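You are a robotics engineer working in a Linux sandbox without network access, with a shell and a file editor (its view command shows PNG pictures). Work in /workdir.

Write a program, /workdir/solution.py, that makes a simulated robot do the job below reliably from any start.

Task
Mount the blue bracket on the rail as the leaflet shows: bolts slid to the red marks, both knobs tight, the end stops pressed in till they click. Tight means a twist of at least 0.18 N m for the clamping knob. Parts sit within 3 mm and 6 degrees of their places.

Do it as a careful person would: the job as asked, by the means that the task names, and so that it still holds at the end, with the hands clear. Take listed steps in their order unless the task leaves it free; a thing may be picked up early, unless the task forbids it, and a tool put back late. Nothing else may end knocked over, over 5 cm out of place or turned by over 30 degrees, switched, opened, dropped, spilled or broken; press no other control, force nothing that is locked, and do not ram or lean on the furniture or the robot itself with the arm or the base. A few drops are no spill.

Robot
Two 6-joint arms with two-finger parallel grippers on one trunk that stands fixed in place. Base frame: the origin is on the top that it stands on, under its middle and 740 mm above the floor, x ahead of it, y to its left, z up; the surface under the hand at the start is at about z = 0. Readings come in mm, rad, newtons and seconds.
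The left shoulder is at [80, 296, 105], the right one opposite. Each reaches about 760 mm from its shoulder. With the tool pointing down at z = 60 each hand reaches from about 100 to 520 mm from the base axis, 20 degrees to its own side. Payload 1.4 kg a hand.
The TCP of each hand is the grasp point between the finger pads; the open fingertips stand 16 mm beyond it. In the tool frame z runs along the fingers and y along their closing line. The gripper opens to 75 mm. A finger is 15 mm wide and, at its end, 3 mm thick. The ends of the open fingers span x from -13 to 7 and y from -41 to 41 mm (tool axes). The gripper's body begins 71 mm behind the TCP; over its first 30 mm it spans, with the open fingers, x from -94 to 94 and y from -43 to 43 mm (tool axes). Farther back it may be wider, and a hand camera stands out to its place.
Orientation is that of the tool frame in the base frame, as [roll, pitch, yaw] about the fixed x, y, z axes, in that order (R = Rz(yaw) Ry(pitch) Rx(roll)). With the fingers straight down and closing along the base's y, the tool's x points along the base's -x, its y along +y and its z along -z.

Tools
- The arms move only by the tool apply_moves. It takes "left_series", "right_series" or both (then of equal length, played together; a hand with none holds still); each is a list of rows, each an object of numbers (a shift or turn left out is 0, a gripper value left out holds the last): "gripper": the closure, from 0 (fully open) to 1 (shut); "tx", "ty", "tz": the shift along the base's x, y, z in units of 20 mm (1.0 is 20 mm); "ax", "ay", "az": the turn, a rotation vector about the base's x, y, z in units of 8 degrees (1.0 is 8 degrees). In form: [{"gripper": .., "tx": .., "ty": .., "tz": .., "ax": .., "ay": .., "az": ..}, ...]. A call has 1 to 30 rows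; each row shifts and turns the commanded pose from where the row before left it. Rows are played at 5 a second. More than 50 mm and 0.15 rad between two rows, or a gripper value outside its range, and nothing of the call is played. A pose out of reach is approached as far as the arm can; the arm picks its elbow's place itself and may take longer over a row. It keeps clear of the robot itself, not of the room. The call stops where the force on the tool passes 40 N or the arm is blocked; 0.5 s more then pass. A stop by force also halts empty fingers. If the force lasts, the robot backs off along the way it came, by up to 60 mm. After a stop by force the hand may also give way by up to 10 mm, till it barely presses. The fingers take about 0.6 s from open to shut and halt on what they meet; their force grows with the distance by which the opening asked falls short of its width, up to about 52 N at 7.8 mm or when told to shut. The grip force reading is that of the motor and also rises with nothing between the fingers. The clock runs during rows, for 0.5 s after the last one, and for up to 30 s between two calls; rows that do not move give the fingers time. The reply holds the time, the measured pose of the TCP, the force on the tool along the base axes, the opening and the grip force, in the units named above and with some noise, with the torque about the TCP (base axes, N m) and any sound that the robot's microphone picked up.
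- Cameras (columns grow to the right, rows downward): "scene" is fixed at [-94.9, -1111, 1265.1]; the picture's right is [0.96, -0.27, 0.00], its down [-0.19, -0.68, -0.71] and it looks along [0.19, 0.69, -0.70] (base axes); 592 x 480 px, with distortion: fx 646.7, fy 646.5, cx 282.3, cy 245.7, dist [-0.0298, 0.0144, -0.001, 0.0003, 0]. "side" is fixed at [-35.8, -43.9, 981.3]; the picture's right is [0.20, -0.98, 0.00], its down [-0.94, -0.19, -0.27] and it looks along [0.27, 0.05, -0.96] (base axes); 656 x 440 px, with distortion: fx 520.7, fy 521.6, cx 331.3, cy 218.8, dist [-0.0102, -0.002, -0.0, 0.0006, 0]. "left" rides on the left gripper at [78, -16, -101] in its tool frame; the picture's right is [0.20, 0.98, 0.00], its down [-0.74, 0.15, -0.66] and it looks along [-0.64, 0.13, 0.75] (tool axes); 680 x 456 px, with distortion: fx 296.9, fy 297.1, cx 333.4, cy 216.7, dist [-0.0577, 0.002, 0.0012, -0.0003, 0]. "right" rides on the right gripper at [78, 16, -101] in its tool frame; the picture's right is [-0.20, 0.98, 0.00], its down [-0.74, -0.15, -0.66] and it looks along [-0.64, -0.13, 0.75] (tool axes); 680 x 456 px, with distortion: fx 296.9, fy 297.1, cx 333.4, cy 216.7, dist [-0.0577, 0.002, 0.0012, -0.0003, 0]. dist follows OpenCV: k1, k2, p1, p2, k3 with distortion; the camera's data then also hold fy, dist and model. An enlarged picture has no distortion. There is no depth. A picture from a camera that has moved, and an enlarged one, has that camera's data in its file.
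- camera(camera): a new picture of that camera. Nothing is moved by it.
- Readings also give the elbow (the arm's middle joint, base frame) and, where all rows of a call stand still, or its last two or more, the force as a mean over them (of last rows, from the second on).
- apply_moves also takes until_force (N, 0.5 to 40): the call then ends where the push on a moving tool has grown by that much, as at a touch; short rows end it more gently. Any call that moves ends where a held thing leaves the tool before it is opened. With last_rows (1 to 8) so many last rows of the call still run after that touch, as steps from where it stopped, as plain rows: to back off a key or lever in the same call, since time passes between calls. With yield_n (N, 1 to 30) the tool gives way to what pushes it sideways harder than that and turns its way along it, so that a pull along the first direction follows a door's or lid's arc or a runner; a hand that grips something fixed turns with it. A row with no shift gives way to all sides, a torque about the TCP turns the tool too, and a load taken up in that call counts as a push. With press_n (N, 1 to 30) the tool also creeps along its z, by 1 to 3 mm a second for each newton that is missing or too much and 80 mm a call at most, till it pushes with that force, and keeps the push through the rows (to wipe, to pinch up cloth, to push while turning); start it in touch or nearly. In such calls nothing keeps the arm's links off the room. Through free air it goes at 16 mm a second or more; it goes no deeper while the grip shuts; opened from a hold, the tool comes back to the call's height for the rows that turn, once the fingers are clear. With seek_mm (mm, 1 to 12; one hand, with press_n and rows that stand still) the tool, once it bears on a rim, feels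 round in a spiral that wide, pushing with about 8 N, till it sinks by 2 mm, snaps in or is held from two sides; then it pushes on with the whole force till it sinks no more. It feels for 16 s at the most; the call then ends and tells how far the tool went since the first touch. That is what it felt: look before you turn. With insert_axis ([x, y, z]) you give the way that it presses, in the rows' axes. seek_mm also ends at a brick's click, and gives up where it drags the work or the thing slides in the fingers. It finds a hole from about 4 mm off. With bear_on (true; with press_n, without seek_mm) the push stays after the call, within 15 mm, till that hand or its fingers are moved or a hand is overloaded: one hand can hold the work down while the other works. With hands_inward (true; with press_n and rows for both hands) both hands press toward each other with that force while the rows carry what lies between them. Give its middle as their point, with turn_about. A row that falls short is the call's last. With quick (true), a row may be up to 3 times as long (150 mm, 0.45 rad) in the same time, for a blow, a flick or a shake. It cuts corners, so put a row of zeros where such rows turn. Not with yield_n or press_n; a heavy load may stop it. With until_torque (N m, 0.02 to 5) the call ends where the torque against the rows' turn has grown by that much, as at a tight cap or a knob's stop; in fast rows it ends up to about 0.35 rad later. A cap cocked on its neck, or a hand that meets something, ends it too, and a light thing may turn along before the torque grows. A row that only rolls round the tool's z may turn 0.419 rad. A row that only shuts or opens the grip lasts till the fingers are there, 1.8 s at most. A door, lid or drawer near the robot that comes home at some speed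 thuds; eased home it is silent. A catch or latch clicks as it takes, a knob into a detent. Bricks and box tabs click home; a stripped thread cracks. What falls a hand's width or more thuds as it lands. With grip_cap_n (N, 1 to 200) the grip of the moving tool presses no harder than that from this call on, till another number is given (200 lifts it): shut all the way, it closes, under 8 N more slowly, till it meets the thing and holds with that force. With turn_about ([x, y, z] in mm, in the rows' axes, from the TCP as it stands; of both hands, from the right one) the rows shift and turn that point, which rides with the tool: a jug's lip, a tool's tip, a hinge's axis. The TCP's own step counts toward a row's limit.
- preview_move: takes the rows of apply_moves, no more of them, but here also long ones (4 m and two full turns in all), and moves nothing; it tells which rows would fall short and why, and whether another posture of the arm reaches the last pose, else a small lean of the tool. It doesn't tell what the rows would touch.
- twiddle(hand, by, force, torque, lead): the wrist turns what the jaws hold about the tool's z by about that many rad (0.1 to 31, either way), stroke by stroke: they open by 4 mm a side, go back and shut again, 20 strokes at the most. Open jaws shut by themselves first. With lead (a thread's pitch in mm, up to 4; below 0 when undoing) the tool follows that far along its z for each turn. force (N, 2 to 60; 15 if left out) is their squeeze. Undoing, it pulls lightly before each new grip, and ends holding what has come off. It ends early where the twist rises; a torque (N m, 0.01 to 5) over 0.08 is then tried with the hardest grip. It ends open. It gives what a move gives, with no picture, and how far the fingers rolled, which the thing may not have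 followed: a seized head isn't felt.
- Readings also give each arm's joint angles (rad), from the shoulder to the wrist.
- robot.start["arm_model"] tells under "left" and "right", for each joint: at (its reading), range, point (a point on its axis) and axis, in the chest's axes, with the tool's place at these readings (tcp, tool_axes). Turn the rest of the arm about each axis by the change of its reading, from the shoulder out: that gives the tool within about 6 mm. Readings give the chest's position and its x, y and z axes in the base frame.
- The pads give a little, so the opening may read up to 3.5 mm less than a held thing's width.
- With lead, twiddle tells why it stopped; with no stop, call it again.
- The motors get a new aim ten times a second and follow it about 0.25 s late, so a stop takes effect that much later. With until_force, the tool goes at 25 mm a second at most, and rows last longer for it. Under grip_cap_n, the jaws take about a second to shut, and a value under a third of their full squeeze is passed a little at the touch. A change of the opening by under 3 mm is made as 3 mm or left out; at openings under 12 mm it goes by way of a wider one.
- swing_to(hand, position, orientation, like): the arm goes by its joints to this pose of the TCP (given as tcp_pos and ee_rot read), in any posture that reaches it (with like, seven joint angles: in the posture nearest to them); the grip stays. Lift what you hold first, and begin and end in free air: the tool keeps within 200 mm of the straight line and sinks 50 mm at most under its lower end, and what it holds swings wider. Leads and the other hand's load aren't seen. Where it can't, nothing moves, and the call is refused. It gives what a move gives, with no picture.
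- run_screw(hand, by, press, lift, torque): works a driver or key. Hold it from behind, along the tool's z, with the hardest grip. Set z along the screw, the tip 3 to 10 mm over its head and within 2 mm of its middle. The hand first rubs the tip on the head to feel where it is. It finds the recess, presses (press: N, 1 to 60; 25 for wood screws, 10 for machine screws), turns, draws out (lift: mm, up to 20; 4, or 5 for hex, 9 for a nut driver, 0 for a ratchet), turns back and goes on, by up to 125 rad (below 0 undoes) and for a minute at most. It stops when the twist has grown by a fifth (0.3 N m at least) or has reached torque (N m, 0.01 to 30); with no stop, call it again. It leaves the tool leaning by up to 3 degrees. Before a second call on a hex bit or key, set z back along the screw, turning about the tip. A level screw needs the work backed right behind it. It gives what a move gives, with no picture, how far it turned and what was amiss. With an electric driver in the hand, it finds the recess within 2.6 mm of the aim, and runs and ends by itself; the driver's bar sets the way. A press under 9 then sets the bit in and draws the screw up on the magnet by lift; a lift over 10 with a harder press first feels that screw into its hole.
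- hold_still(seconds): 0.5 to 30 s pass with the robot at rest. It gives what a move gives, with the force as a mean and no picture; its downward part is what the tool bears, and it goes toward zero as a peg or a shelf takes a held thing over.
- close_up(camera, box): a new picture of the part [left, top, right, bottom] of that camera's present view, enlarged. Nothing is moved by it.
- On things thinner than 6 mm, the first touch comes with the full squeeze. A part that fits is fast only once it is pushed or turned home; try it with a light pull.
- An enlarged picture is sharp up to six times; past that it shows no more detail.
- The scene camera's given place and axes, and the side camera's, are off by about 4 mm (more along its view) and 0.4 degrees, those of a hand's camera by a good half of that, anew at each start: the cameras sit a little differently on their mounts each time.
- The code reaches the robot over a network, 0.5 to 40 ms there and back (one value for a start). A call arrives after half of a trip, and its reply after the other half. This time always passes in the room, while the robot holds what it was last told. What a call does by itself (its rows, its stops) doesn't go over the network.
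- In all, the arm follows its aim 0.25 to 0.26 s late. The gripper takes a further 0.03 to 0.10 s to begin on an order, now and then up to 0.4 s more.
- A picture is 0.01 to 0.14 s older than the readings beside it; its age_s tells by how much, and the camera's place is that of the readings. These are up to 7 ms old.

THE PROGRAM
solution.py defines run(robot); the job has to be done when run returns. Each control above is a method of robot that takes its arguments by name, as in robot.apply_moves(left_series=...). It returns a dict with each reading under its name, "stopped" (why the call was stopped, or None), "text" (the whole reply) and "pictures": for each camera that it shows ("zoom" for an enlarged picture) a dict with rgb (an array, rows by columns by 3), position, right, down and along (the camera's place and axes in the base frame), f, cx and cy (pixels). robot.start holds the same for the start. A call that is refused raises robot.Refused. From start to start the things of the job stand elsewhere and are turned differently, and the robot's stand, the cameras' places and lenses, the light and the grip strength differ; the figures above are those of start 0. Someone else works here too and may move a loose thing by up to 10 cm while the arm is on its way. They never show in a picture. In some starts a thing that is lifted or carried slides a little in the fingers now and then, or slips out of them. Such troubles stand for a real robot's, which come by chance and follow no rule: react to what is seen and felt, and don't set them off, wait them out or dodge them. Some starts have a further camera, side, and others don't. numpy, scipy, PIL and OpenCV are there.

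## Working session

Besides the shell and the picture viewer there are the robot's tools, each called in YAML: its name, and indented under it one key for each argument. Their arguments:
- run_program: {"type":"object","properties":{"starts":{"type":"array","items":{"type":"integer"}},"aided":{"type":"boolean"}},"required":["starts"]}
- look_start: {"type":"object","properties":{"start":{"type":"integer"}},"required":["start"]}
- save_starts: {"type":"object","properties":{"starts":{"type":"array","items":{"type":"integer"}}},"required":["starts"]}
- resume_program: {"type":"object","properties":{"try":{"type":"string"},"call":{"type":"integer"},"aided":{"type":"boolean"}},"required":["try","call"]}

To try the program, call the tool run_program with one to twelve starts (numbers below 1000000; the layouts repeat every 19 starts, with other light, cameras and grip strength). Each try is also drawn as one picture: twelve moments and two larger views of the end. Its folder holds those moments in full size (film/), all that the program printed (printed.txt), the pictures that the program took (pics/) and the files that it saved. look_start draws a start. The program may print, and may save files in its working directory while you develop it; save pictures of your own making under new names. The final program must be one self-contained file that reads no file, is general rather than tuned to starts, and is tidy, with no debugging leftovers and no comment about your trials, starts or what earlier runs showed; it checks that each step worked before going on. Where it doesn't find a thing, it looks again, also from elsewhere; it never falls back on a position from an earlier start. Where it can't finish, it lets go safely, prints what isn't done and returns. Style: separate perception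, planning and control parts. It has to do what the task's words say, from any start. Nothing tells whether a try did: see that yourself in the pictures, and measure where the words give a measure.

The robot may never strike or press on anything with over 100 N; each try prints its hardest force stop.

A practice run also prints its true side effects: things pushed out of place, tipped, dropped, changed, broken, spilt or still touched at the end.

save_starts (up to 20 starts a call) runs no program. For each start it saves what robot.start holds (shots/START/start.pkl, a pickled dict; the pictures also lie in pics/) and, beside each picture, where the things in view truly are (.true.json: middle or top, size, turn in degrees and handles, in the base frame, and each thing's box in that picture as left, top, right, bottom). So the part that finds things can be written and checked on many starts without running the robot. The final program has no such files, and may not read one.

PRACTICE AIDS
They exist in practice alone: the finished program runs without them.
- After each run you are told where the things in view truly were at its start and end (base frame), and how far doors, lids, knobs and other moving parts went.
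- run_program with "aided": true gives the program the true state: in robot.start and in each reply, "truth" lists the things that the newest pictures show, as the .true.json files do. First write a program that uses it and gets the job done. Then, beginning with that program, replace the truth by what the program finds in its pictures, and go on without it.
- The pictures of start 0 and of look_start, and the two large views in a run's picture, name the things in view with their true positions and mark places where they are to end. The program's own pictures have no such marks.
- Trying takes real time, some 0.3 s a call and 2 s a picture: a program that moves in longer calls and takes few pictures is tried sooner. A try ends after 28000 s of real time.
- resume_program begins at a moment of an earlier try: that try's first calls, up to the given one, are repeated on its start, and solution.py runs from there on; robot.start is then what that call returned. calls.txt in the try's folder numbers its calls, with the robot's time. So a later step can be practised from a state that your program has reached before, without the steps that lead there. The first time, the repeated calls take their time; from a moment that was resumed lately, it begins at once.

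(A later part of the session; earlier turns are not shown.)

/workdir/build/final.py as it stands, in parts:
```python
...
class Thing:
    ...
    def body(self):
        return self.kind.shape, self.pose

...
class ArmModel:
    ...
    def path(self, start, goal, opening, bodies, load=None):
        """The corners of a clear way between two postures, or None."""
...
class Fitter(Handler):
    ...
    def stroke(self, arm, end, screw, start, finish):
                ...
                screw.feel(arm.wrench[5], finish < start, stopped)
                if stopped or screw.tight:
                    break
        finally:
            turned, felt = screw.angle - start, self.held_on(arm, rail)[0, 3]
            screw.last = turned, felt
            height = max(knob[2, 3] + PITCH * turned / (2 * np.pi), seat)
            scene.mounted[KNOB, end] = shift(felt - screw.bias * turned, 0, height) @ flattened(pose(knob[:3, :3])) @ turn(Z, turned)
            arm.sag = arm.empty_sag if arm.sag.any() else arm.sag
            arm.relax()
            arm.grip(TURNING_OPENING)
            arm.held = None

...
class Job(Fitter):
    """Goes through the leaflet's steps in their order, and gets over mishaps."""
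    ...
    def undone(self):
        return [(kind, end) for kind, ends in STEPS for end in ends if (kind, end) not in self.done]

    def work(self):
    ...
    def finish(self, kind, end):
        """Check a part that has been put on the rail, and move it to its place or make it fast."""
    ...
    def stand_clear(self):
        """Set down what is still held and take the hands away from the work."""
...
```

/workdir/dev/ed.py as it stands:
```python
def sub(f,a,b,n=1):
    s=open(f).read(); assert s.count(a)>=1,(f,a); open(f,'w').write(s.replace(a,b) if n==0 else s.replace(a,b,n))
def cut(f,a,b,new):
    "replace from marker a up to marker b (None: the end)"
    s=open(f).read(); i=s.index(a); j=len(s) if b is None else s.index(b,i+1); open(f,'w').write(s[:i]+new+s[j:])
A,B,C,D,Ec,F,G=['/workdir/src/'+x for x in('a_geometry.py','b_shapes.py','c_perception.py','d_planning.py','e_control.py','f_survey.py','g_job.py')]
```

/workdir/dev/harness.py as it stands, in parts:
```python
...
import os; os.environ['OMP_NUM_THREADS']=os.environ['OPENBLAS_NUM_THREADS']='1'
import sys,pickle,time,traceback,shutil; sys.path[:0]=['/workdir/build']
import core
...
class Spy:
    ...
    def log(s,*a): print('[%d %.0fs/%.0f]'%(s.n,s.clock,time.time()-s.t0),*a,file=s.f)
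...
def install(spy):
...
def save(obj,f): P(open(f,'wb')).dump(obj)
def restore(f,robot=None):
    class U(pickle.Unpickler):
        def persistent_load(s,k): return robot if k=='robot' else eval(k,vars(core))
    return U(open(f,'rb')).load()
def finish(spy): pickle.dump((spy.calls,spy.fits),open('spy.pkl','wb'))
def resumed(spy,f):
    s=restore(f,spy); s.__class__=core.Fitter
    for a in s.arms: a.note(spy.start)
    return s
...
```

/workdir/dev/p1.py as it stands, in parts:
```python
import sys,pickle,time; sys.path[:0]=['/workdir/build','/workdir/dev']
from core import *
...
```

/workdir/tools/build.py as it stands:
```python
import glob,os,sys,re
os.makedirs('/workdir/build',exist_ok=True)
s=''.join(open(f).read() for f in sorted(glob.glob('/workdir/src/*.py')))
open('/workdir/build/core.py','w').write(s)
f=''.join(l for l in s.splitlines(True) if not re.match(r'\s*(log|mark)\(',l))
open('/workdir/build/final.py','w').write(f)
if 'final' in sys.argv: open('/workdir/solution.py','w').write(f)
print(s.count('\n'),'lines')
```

```bash
cd /workdir && cat > tmp/e.py <<'E'
import sys; sys.path.insert(0,'/workdir/dev')
from ed import *
sub(G,"            arm.sag = arm.empty_sag if arm.sag.any() else arm.sag\n","")
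H='/workdir/dev/harness.py'
cut(H,"def resumed(",None,'''def drive(robot,resume=None,body=None):
    """resume=(run dir name, call)"""
    spy=Spy(robot,resume[1] if resume else 0); install(spy)
    def mark(job): save(job,'step%d.pkl'%spy.n); spy.log('STEP',[(k.name,e) for k,e in job.undone()][:1],'troubled' if job.troubled else '')
    core.mark=mark
    try:
        job=restore(glob.glob('/workdir/runs/%s*/step%d.pkl'%resume)[0],spy) if resume else core.Job(spy)
        if body: body(job,spy)
        else:
            job.work(); job.stand_clear(); save(job,'end.pkl'); spy.log('END undone',[(k.name,e) for k,e in job.undone()]); print('undone',[(k.name,e) for k,e in job.undone()])
    except Exception: spy.log(traceback.format_exc()); print('CRASH')
    finally: finish(spy)
''')
sub(H,"import sys,pickle","import glob,sys,pickle")
E
python tmp/e.py; python tools/build.py; cat > solution.py <<'E'
import sys; sys.path.insert(0,'/workdir/dev')
from harness import *
def run(robot): drive(robot)
E
python -m pyflakes build/final.py 2>/dev/null | head; ls runs/025_start0 | head -20
```

```text
2207 lines
calls.txt
dev.log
film
film.png
pics
printed.txt
solution.py
spy.pkl
stop_in.pkl
```

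run_program:
  starts: [0,3,4,5]

```text
start 0: the program ran to its end; ended at 1304 s after 869 calls; force stops 0; side effects: none; picture: runs/026_start0/film.png
truly, at the start (base frame, mm): slotted rail middle [198.0, 47.0, 27.0], turned 179.0 degrees; angle bracket middle [297.0, -205.0, 35.0], turned -90.0 degrees; short slot bolt middle [326.0, 322.0, 28.0], turned 74.0 degrees; gold washer middle [226.0, 305.0, 23.0], turned -111.0 degrees; short slot bolt middle [286.0, 302.0, 28.0], turned -78.0 degrees; gold washer middle [201.0, 239.0, 23.0], turned -111.0 degrees; clamping knob middle [209.0, -149.0, 24.0], turned -54.0 degrees; end stop middle [237.0, -315.0, 24.0], turned -90.0 degrees; clamping knob middle [236.0, -262.0, 24.0], turned 109.0 degrees; end stop middle [297.0, -315.0, 24.0], turned -90.0 degrees; rail leaflet middle [540.0, 120.0, 133.0], turned -74.0 degrees; bracket board middle [265.0, -240.0, 10.0], turned -90.0 degrees; short bolt board middle [250.0, 285.0, 12.0], turned -111.0 degrees
truly, at the end (base frame, mm): slotted rail middle [198.0, 47.0, 27.0], turned 179.0 degrees; angle bracket middle [198.0, 41.0, 77.0], turned 179.0 degrees; short slot bolt middle [238.0, 46.0, 58.0], turned -5.0 degrees; gold washer middle [159.0, 47.0, 61.0], turned -125.0 degrees; short slot bolt middle [160.0, 48.0, 59.0], turned 174.0 degrees; gold washer middle [238.0, 46.0, 61.0], turned -98.0 degrees; clamping knob middle [159.0, 48.0, 75.0], turned 56.0 degrees; end stop middle [237.0, -315.0, 24.0], turned -90.0 degrees; clamping knob middle [238.0, 46.0, 82.0], turned 131.0 degrees; end stop middle [297.0, -315.0, 24.0], turned -90.0 degrees; blue cloth middle [135.0, -682.0, 20.0], its own corners [[141.0, -562.0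, 1.0], [179.0, -674.0, 3.0], [58.0, -740.0, 1.0], [79.0, -615.0, 1.0]], 29% lying open; short bolt board middle [250.0, 285.0, 12.0], turned -111.0 degrees; bracket board middle [265.0, -240.0, 10.0], turned -90.0 degrees
Trouble: the knob isn't seen on the rail
Trouble: the right arm stopped: out of reach
Trouble: the right arm stopped: out of reach
Trouble: the right arm stopped: out of reach
Trouble: the right arm stopped: out of reach
Trouble: the right arm stopped: out of reach
Trouble: the right arm stopped: out of reach
Trouble: the right arm stopped: out of reach
Trouble: the right arm stopped: out of reach
Trouble: the right arm stopped: out of reach
Trouble: the right arm stopped: out of reach
Trouble: the right arm stopped: out of reach
Trouble: the right arm stopped: out of reach
Trouble: the right arm stopped: out of reach
Trouble: the right arm stopped: out of reach
Trouble: the right arm stopped: out of reach
Trouble: the right arm stopped: out of reach
Trouble: the right arm stopped: out of reach
Trouble: the right arm stopped: out of reach
Trouble: the right arm stopped: out of reach
Trouble: the right arm stopped: out of reach
Trouble: the right arm stopped: out of reach
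Trouble: the right arm stopped: out of reach
Trouble: the right arm stopped: out of reach
Trouble: the right arm stopped: out of reach
Trouble: the right arm stopped: out of reach
undone [('knob', -1), ('end stop', -1), ('end stop', 1)]

start 3: the program ran to its end; ended at 2265 s after 1575 calls; force stops 0; side effects: none; picture: runs/026_start3/film.png
truly, at the start (base frame, mm): slotted rail middle [203.0, -20.0, 27.0], turned -11.0 degrees; angle bracket middle [309.0, -262.0, 35.0], turned 70.0 degrees; short slot bolt middle [221.0, 319.0, 28.0], turned 136.0 degrees; gold washer middle [250.0, 263.0, 23.0], turned -86.0 degrees; short slot bolt middle [270.0, 327.0, 28.0], turned 173.0 degrees; gold washer middle [256.0, 193.0, 23.0], turned -86.0 degrees; clamping knob middle [214.0, -203.0, 24.0], turned 82.0 degrees; end stop middle [237.0, -365.0, 24.0], turned -90.0 degrees; clamping knob middle [225.0, -289.0, 24.0], turned -90.0 degrees; end stop middle [297.0, -365.0, 24.0], turned -90.0 degrees; short bolt board middle [281.0, 256.0, 12.0], turned -86.0 degrees; bracket board middle [265.0, -290.0, 10.0], turned -90.0 degrees; rail leaflet middle [484.0, 14.0, 133.0], turned -95.0 degrees
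truly, at the end (base frame, mm): slotted rail middle [203.0, -20.0, 27.0], turned -11.0 degrees; angle bracket middle [204.0, -14.0, 77.0], turned -11.0 degrees; short slot bolt middle [166.0, -13.0, 59.0], turned -15.0 degrees; gold washer middle [166.0, -13.0, 61.0], turned 107.0 degrees; short slot bolt middle [240.0, -27.0, 59.0], turned -15.0 degrees; gold washer middle [240.0, -27.0, 61.0], turned 173.0 degrees; clamping knob middle [166.0, -13.0, 75.0], turned 140.0 degrees; end stop middle [126.0, -5.0, 58.0], turned -12.0 degrees; clamping knob middle [240.0, -27.0, 75.0], turned 76.0 degrees; end stop middle [279.0, -35.0, 58.0], turned -11.0 degrees; blue cloth middle [135.0, -732.0, 20.0], its own corners [[141.0, -612.0, 1.0], [179.0, -724.0, 3.0], [58.0, -790.0, 1.0], [79.0, -665.0, 1.0]], 29% lying open; bracket board middle [264.0, -290.0, 10.0], turned -91.0 degrees; short bolt board middle [281.0, 256.0, 12.0], turned -86.0 degrees
Trouble: the bolt isn't seen on the rail
Trouble: the knob isn't seen on the rail
undone []

start 4: the program ran to its end; ended at 1954 s after 1274 calls; force stops 0; side effects: none; picture: runs/026_start4/film.png
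truly, at the start (base frame, mm): slotted rail middle [240.0, 21.0, 27.0], turned 176.0 degrees; angle bracket middle [297.0, -266.0, 35.0], turned -74.0 degrees; short slot bolt middle [299.0, 272.0, 28.0], turned 23.0 degrees; gold washer middle [253.0, 203.0, 23.0], turned -69.0 degrees; short slot bolt middle [232.0, 291.0, 28.0], turned -147.0 degrees; gold washer middle [277.0, 138.0, 23.0], turned -69.0 degrees; clamping knob middle [225.0, -221.0, 24.0], turned -90.0 degrees; end stop middle [237.0, -365.0, 24.0], turned -90.0 degrees; clamping knob middle [223.0, -329.0, 24.0], turned -94.0 degrees; end stop middle [297.0, -365.0, 24.0], turned -90.0 degrees; bracket board middle [265.0, -290.0, 10.0], turned -90.0 degrees; short bolt board middle [284.0, 204.0, 12.0], turned -69.0 degrees; rail leaflet middle [544.0, -28.0, 133.0], turned -91.0 degrees
truly, at the end (base frame, mm): slotted rail middle [240.0, 21.0, 27.0], turned 176.0 degrees; angle bracket middle [239.0, 15.0, 77.0], turned 176.0 degrees; short slot bolt middle [277.0, 18.0, 59.0], turned 172.0 degrees; gold washer middle [202.0, 23.0, 61.0], turned 17.0 degrees; short slot bolt middle [202.0, 24.0, 59.0], turned 172.0 degrees; gold washer middle [277.0, 18.0, 61.0], turned 43.0 degrees; clamping knob middle [202.0, 24.0, 75.0], turned 54.0 degrees; end stop middle [162.0, 27.0, 58.0], turned -7.0 degrees; clamping knob middle [277.0, 18.0, 75.0], turned 76.0 degrees; end stop middle [318.0, 15.0, 58.0], turned -4.0 degrees; blue cloth middle [135.0, -732.0, 20.0], its own corners [[141.0, -612.0, 1.0], [179.0, -724.0, 3.0], [58.0, -790.0, 1.0], [79.0, -665.0, 1.0]], 29% lying open; bracket board middle [265.0, -290.0, 10.0], turned -90.0 degrees; short bolt board middle [284.0, 204.0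, 12.0], turned -69.0 degrees
Trouble: no way to take the knob
undone []

start 5: the program ran to its end; ended at 2191 s after 1353 calls; force stops 0; side effects: none; picture: runs/026_start5/film.png
truly, at the start (base frame, mm): slotted rail middle [215.0, 2.0, 27.0], turned -17.0 degrees; angle bracket middle [338.0, -167.0, 34.0], turned -2.0 degrees; short slot bolt middle [255.0, 206.0, 28.0], turned 153.0 degrees; gold washer middle [230.0, 320.0, 23.0], turned -99.0 degrees; short slot bolt middle [217.0, 372.0, 28.0], turned 31.0 degrees; gold washer middle [219.0, 251.0, 23.0], turned -99.0 degrees; clamping knob middle [230.0, -183.0, 24.0], turned 83.0 degrees; end stop middle [237.0, -315.0, 24.0], turned -90.0 degrees; clamping knob middle [225.0, -239.0, 24.0], turned -90.0 degrees; end stop middle [297.0, -315.0, 24.0], turned -90.0 degrees; short bolt board middle [258.0, 306.0, 12.0], turned -99.0 degrees; bracket board middle [265.0, -240.0, 10.0], turned -90.0 degrees; rail leaflet middle [518.0, 116.0, 133.0], turned -106.0 degrees
truly, at the end (base frame, mm): slotted rail middle [215.0, 2.0, 27.0], turned -17.0 degrees; angle bracket middle [217.0, 9.0, 77.0], turned -17.0 degrees; short slot bolt middle [255.0, -10.0, 58.0], turned -17.0 degrees; gold washer middle [179.0, 13.0, 61.0], turned -178.0 degrees; short slot bolt middle [178.0, 13.0, 59.0], turned -21.0 degrees; gold washer middle [255.0, -10.0, 61.0], turned 79.0 degrees; clamping knob middle [178.0, 13.0, 75.0], turned -147.0 degrees; end stop middle [237.0, -315.0, 24.0], turned -90.0 degrees; clamping knob middle [261.0, 1.0, 79.0], turned -153.0 degrees; end stop middle [297.0, -315.0, 24.0], turned -90.0 degrees; blue cloth middle [135.0, -682.0, 20.0],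 its own corners [[141.0, -562.0, 1.0], [179.0, -674.0, 3.0], [58.0, -740.0, 1.0], [79.0, -615.0, 1.0]], 29% lying open; short bolt board middle [258.0, 306.0, 12.0], turned -99.0 degrees; bracket board middle [265.0, -240.0, 10.0], turned -90.0 degrees
Trouble: the knob isn't where it was
Trouble: the knob doesn't sit on the rail
Trouble: the knob doesn't sit on the rail
Trouble: the knob doesn't sit on the rail
Trouble: the knob doesn't sit on the rail
Trouble: the knob doesn't sit on the rail
Trouble: the knob doesn't sit on the rail
Trouble: the knob doesn't sit on the rail
Trouble: the knob doesn't sit on the rail
Trouble: the knob doesn't sit on the rail
Trouble: the knob doesn't sit on the rail
Trouble: the knob doesn't sit on the rail
Trouble: the knob doesn't sit on the rail
Trouble: the knob doesn't sit on the rail
Trouble: the knob doesn't sit on the rail
Trouble: the knob doesn't sit on the rail
Trouble: the knob doesn't sit on the rail
Trouble: the knob doesn't sit on the rail
Trouble: the knob doesn't sit on the rail
Trouble: the knob doesn't sit on the rail
Trouble: the knob doesn't sit on the rail
Trouble: the knob doesn't sit on the rail
Trouble: the knob doesn't sit on the rail
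Trouble: the knob doesn't sit on the rail
Trouble: the knob doesn't sit on the rail
Trouble: the knob doesn't sit on the rail
undone [('knob', 1), ('end stop', -1), ('end stop', 1)]
```

```bash
cd /workdir
grep -n "TROUBLE\|STEP\|DONE\|calibrated" runs/026_start0/dev.log | head -50 | cut -c1-260
```

```text
1:[0 0s/0] STEP [('bolt', -1)] 
4:[20 37s/30] STEP [('bolt', -1)] 
32:[66 128s/128] calibrated 1.2606456265976926 18 [array([ -8.8,   4.7,  -1. ,  16.3, -29.3, -42.9]), array([-10.5,  -2.1, -10.3, -63.8, -33.4,  35.9])] [array([ 7.7, 17.9, 17.4, 16.8, 15.6, 13.6]), array([ 7.9, 16.9, 18.6, 18.3, 15. , 14.6])]
33:[66 128s/128] STEP [('bolt', -1)] 
35:[68 134s/133] STEP [('bolt', -1)] 
74:[122 214s/219] STEP [('bolt', -1)] 
127:[166 286s/307] STEP [('bolt', -1)] 
131:[168 286s/308] DONE bolt 1
132:[168 286s/308] STEP [('bolt', -1)] 
187:[205 349s/378] STEP [('bolt', -1)] 
218:[232 381s/412] STEP [('bolt', -1)] 
248:[257 404s/438] STEP [('bolt', -1)] 
252:[259 404s/439] DONE bolt -1
253:[259 404s/439] STEP [('bracket', 0)] 
295:[298 483s/519] STEP [('bracket', 0)] 
299:[300 483s/520] DONE bracket 0
300:[300 483s/520] STEP [('washer', -1)] 
329:[329 538s/584] STEP [('washer', -1)] 
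333:[331 538s/586] DONE washer -1
334:[331 538s/586] STEP [('washer', 1)] 
362:[357 581s/637] STEP [('washer', 1)] 
366:[359 581s/639] DONE washer 1
367:[359 581s/639] STEP [('knob', -1)] 
414:[398 663s/725] STEP [('knob', -1)] 
795:[763 1124s/1505] TROUBLE the knob isn't seen on the rail
796:[763 1124s/1505] STEP [('knob', -1)] troubled
798:[775 1147s/1523] STEP [('knob', -1)] 
831:[806 1187s/1575] DONE knob 1
832:[806 1187s/1575] STEP [('knob', -1)] 
870:[837 1249s/1671] TROUBLE the right arm stopped: out of reach
871:[837 1249s/1671] STEP [('knob', -1)] troubled
873:[840 1256s/1676] TROUBLE the right arm stopped: out of reach
874:[840 1256s/1676] STEP [('knob', -1)] troubled
876:[841 1257s/1677] TROUBLE the right arm stopped: out of reach
877:[841 1257s/1677] STEP [('knob', -1)] troubled
879:[842 1258s/1678] TROUBLE the right arm stopped: out of reach
880:[842 1258s/1678] STEP [('knob', -1)] troubled
882:[843 1260s/1679] TROUBLE the right arm stopped: out of reach
883:[843 1260s/1679] STEP [('knob', -1)] troubled
885:[844 1261s/1680] TROUBLE the right arm stopped: out of reach
886:[844 1261s/1680] STEP [('knob', -1)] troubled
888:[845 1263s/1681] TROUBLE the right arm stopped: out of reach
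889:[845 1263s/1681] STEP [('knob', -1)] troubled
891:[846 1264s/1683] TROUBLE the right arm stopped: out of reach
892:[846 1264s/1683] STEP [('knob', -1)] troubled
894:[847 1266s/1684] TROUBLE the right arm stopped: out of reach
895:[847 1266s/1684] STEP [('knob', -1)] troubled
897:[848 1267s/1685] TROUBLE the right arm stopped: out of reach
898:[848 1267s/1685] STEP [('knob', -1)] troubled
900:[849 1268s/1686] TROUBLE the right arm stopped: out of reach
```

```bash
cd /workdir && n=$(grep -n "TROUBLE" runs/026_start0/dev.log | head -1 | cut -d: -f1); sed -n "$((n-32)),$((n+22))p" runs/026_start0/dev.log | cut -c1-250
```

```text
[731 1090s/1427]   turn -37 [0.0, 0.1, 63.8] aim -0.8 trim -0.8 twist 0.10 30.2
[732 1091s/1431]   turn -43 [-0.8, -0.1, 63.7] aim -0.9 trim -0.8 twist 0.07 30.2
[733 1092s/1434]   turn -48 [-0.4, 0.2, 63.7] aim -1.0 trim -1.1 twist 0.06 30.2
[734 1094s/1438]   turn -53 [-0.8, 0.0, 63.8] aim -1.1 trim -1.3 twist 0.12 30.2
[735 1095s/1441]   turn -59 [-0.3, -0.1, 63.5] aim -1.2 trim -1.7 twist 0.10 30.2
[736 1096s/1444]   turn -64 [-0.9, -0.1, 63.5] aim -1.3 trim -2.0 twist 0.13 30.2
[737 1097s/1447]   turn -70 [-0.0, -0.3, 63.4] aim -1.5 trim -2.5 twist 0.20 30.2
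[738 1098s/1450]   turn -75 [-1.1, -0.4, 63.4] aim -1.6 trim -2.5 twist 0.18 30.2
[739 1099s/1453]   turn -81 [-0.2, -0.6, 63.4] aim -1.7 trim -2.5 twist 0.18 30.2
[740 1100s/1456]   turn -86 [-1.0, -0.3, 63.4] aim -1.8 trim -2.5 twist 0.19 30.2
[741 1102s/1460]   turn -91 [-0.2, -0.1, 63.3] aim -1.9 trim -2.5 twist 0.23 30.2
[742 1103s/1463]   turn -97 [-0.3, -0.9, 63.6] aim -2.0 trim -2.5 twist 0.30 30.2
[743 1104s/1467]   turn -102 [-0.7, -0.9, 63.6] aim -2.1 trim -2.5 twist 0.36 30.2
[744 1105s/1470]   turn -106 [-0.3, -0.8, 63.3] aim -2.2 trim -2.5 twist 0.43 30.2
[748 1111s/1478]     sight RAIL pic 748 sup 0.40 col 0.79 strain 0.1 score 0.72 [198.4  46.2  27.5] tilt 0.1 0.1s
[749 1111s/1479]     sight KNOB pic 749 sup 0.53 col 0.60 strain 0.5 score 0.76 [159.6  47.   74.9] tilt 0.3 0.1s
[749 1111s/1479] mounted knob 1 0.76 [  0.9  -0.1  -0.1  -1.3  -4.1 728.5]
[749 1111s/1479] aim [ 1.6 -0.9  4.8  5.6 -1.7  3.3]
[751 1116s/1482]     reach [-0.52, -0.13, -0.71] [-12.6 -14.7  17.8   2.9 -10.4 -13.3]
[752 1116s/1483]     sight RAIL pic 752 sup 0.42 col 0.80 strain 0.2 score 0.74 [198.8  46.1  27.5] tilt 0.1 0.1s
[753 1116s/1483]     sight KNOB pic 753 sup 0.51 col 0.60 strain 0.1 score 0.75 [160.1  46.9  74.9] tilt 0.4 0.1s
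[753 1116s/1483] mounted knob 1 0.75 [  0.9  -0.1  -0.2  -2.2  -6.4 728.8]
[753 1116s/1483] aim [ 1.  -0.1  0.7 -2.4 -2.3 -0.7]
[754 1117s/1485] width 30.8 31
[755 1118s/1487]   turn -2 [0.4, 0.4, 61.7] aim -0.1 trim -0.2 twist 0.43 30.8
[756 1119s/1490]   turn -7 [0.9, 0.2, 61.8] aim -0.2 trim -0.8 twist 0.45 30.7
[757 1120s/1493]   turn -13 [1.3, -0.3, 61.7] aim -0.3 trim -1.5 twist 0.24 30.2
[758 1121s/1496]   turn -18 [1.5, -1.2, 62.0] aim -0.4 trim -2.5 twist 0.53 29.9
[759 1122s/1500]   turn -22 [1.2, -1.3, 62.0] aim -0.5 trim -2.5 twist 0.62 29.9
[762 1124s/1504]     sight RAIL pic 762 sup 0.62 col 0.81 strain 0.2 score 0.95 [198.   46.3  26.9] tilt 0.1 0.1s
[763 1124s/1505]     sight KNOB pic 763 sup 0.26 col 0.53 strain 2.2 score 0.46 [160.   46.6  74.4] tilt 0.3 0.1s
[763 1124s/1505] mounted knob 1 0.46 [  0.1   0.4  -0.1  -2.9  -1.9 441.2]
[763 1124s/1505] TROUBLE the knob isn't seen on the rail
[763 1124s/1505] STEP [('knob', -1)] troubled
[775 1147s/1523]     sight RAIL pic 775 sup 0.65 col 0.73 strain 0.3 score 0.94 [197.6  46.7  28.4] tilt 0.1 0.1s
[775 1147s/1523] STEP [('knob', -1)] 
[776 1147s/1523]     sight RAIL pic 776 sup 0.65 col 0.73 strain 0.7 score 0.94 [197.7  46.7  28.3] tilt 0.1 0.0s
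[777 1147s/1524]     sight KNOB pic 777 sup 0.30 col 0.52 strain 1.9 score 0.49 [158.4  47.5  75.7] tilt 0.3 0.1s
[777 1147s/1524] mounted knob 1 0.49 [  1.4  -0.1  -0.2   1.4  -3.7 468.4]
[779 1150s/1527]     sight RAIL pic 779 sup 0.72 col 0.70 strain 0.4 score 1.00 [199.1  46.2  28. ] tilt 0.1 0.0s
[780 1150s/1527]     sight KNOB pic 780 sup 0.25 col 0.47 strain 1.4 score 0.43 [160.2  47.1  75.9] tilt 0.3 0.1s
[780 1150s/1527] mounted knob 1 0.43 [  1.   -0.1   0.3  -1.1  -5.2 427.3]
[782 1155s/1532]     sight RAIL pic 782 sup 0.62 col 0.68 strain 0.3 score 0.89 [199.   46.6  26.8] tilt 0.2 0.0s
[783 1155s/1533]     sight KNOB pic 783 sup 0.23 col 0.67 strain 1.5 score 0.48 [160.7  47.1  74.1] tilt 0.4 0.1s
[783 1155s/1533] mounted knob 1 0.48 [  0.4   0.   -0.3  -4.5   3.5 421.3]
[785 1161s/1539]     sight RAIL pic 785 sup 0.66 col 0.69 strain 0.1 score 0.94 [198.4  46.2  26.8] tilt 0.2 0.0s
[786 1161s/1540]     sight KNOB pic 786 sup 0.26 col 0.78 strain 2.6 score 0.56 [159.7  47.3  74.2] tilt 0.2 0.1s
[786 1161s/1540] mounted knob 1 0.56 [  0.8  -0.3  -0.1   0.6   0.  489. ]
[786 1161s/1540] turning right -20.0 -130.0
[790 1170s/1548]     sight RAIL pic 790 sup 0.47 col 0.69 strain 1.3 score 0.74 [198.1  46.8  27.7] tilt 0.4 0.0s
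[791 1170s/1549]     sight KNOB pic 791 sup 0.49 col 0.61 strain 2.2 score 0.73 [159.2  47.2  74.7] tilt 0.3 0.1s
[791 1170s/1549] mounted knob 1 0.73 [  0.9   0.4  -0.5  -4.1  -2.3 571.8]
[791 1170s/1549] aim [ -1.2   0.2 -25.2  29.2 -15.2   9.1]
[793 1176s/1553]     reach [0.13, -0.28, 0.34] [-1.1  0.2 -1.1  1.3 -2.1  0.2]
[794 1176s/1554]     sight RAIL pic 794 sup 0.44 col 0.78 strain 0.2 score 0.75 [197.7  46.7  27.3] tilt 0.0 0.1s
```

```bash
cd /workdir && wc -l src/*.py && sed -n 840,885p runs/026_start0/dev.log | cut -c1-260
```

```text
   204 src/a_geometry.py
   155 src/b_shapes.py
   355 src/c_perception.py
   484 src/d_planning.py
   267 src/e_control.py
   200 src/f_survey.py
   542 src/g_job.py
  2207 total
[814 1204s/1591] width 30.8 31.0
[816 1210s/1600]     reach [-0.07, -1.04, -0.91] [ 1.2 10.5 -5.   5.9  7.2  5.8]
[817 1210s/1601]     sight KNOB pic 817 sup 0.43 col 0.65 strain 5.4 score 0.67 [ 237.3 -267.6   65. ] tilt 1.9 0.0s
[817 1210s/1601]     sight KNOB pic 817 sup 0.26 col 0.60 strain 1.5 score 0.50 [ 239.5 -269.8   63.1] tilt 26.2 0.1s
[817 1210s/1601]     sight KNOB pic 817 sup 0.44 col 0.65 strain 0.7 score 0.69 [ 237.  -267.1   65.6] tilt 1.8 0.1s
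[817 1210s/1601]     sight KNOB pic 817 sup 0.39 col 0.65 strain 2.3 score 0.63 [ 237.1 -267.3   65.7] tilt 1.8 0.1s
[817 1210s/1601]     sight KNOB pic 817 sup 0.29 col 0.60 strain 4.3 score 0.50 [ 240.1 -270.4   62.9] tilt 31.9 0.1s
[817 1210s/1601]     sight KNOB pic 817 sup 0.29 col 0.62 strain 3.1 score 0.52 [ 239.2 -269.7   62.7] tilt 15.6 0.1s
[817 1210s/1601]     sight KNOB pic 817 sup 0.13 col 0.15 strain 0.8 score 0.19 [ 237.5 -267.5   58.5] tilt 17.3 0.1s
[817 1210s/1601] held 0.67 [ -0.3  -0.2  -2.1  -6.7 -19.9   0. ]
[819 1218s/1613]     reach [0.18, -1.23, 2.65] [-0.4 -2.2  5.   0.2  6.9  3. ]
[820 1218s/1613]     sight RAIL pic 820 sup 0.61 col 0.78 strain 0.2 score 0.92 [198.4  46.7  26.2] tilt 0.1 0.0s
[821 1218s/1614]     sight BOLT pic 821 sup 0.61 col 0.00 strain 1.0 score 0.61 [237.9  46.8  56.6] tilt 0.1 0.0s
[821 1218s/1614] mounted bolt -1 0.61 [ -1.5  -0.8   0.1   2.8   0.8 -38.3]
[823 1223s/1621]     sight KNOB pic 823 sup 0.48 col 0.81 strain 0.4 score 0.80 [237.6  44.8 104.7] tilt 0.8 0.0s
[823 1223s/1621] held 0.80 [ 0.3  0.1 -0.5 -2.1 -0.   2.8]
[824 1223s/1622]     sight RAIL pic 824 sup 0.62 col 0.71 strain 0.3 score 0.91 [197.8  46.2  27. ] tilt 0.1 0.0s
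[824 1223s/1622] aim [ -0.    1.6 -15.6  14.8 -17.4   6.1]
[826 1227s/1628]     reach [0.06, 0.27, 1.09] [-1.9 -4.4  5.7 -0.9  3.   1.7]
[827 1230s/1632]     reach [0.88, 0.95, 0.85] [-4.3 -2.6  0.4  1.  -1.4 -0.5]
[828 1233s/1636]     reach [-1.2, -0.21, -0.14] [-3.9 -6.9  6.9 -3.6 -3.8  0.1]
[829 1236s/1640]     reach [-0.19, 0.17, -0.76] [-3.8 -5.9  6.8 -3.7 -4.3  0.2]
[830 1236s/1641]     sight KNOB pic 830 sup 0.49 col 0.82 strain 0.1 score 0.82 [237.3  46.2  88.6] tilt 0.7 0.0s
[830 1236s/1641] held 0.82 [ 0.1  0.  -0.2 -0.  -0.2  0.6]
[831 1236s/1641]     sight RAIL pic 831 sup 0.65 col 0.74 strain 0.5 score 0.94 [197.4  46.3  27. ] tilt 0.1 0.1s
[831 1236s/1641] aim [-0.3  0.1  0.6  1.  -3.1  2.1]
[832 1238s/1646] lowered [-40.1  -0.8  70.5] -290.0 -440.0
[833 1244s/1661] turned [-41.8   0.3  70.5]
[834 1246s/1666] pulled [-41.6   0.1  70.6]
[837 1249s/1671]   ! apply_moves None right hand out of reach, approached as far as the arm can: row 7 (row 7: joint 4 at its end (1 is at the shoulder); short by 6.0 mm and 0.0 rad)
[837 1249s/1671] TROUBLE the right arm stopped: out of reach
[837 1249s/1671] STEP [('knob', -1)] troubled
[840 1256s/1676]   ! apply_moves None right hand out of reach, approached as far as the arm can: row 5 (row 5: joint 4 at its end (1 is at the shoulder); short by 5.0 mm and 0.017 rad)
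[840 1256s/1676] TROUBLE the right arm stopped: out of reach
[840 1256s/1676] STEP [('knob', -1)] troubled
[841 1257s/1677]   ! apply_moves None right hand out of reach, approached as far as the arm can: row 4 (row 4: joint 4 at its end (1 is at the shoulder); short by 4.0 mm and 0.017 rad)
[841 1257s/1677] TROUBLE the right arm stopped: out of reach
[841 1257s/1677] STEP [('knob', -1)] troubled
[842 1258s/1678]   ! apply_moves None right hand out of reach, approached as far as the arm can: row 4 (row 4: joint 4 at its end (1 is at the shoulder); short by 5.0 mm and 0.017 rad)
[842 1258s/1678] TROUBLE the right arm stopped: out of reach
[842 1258s/1678] STEP [('knob', -1)] troubled
[843 1260s/1679]   ! apply_moves None right hand out of reach, approached as far as the arm can: row 4 (row 4: joint 4 at its end (1 is at the shoulder); short by 5.0 mm and 0.017 rad)
[843 1260s/1679] TROUBLE the right arm stopped: out of reach
[843 1260s/1679] STEP [('knob', -1)] troubled
[844 1261s/1680]   ! apply_moves None right hand out of reach, approached as far as the arm can: row 4 (row 4: joint 4 at its end (1 is at the shoulder); short by 5.0 mm and 0.017 rad)
[844 1261s/1680] TROUBLE the right arm stopped: out of reach
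```

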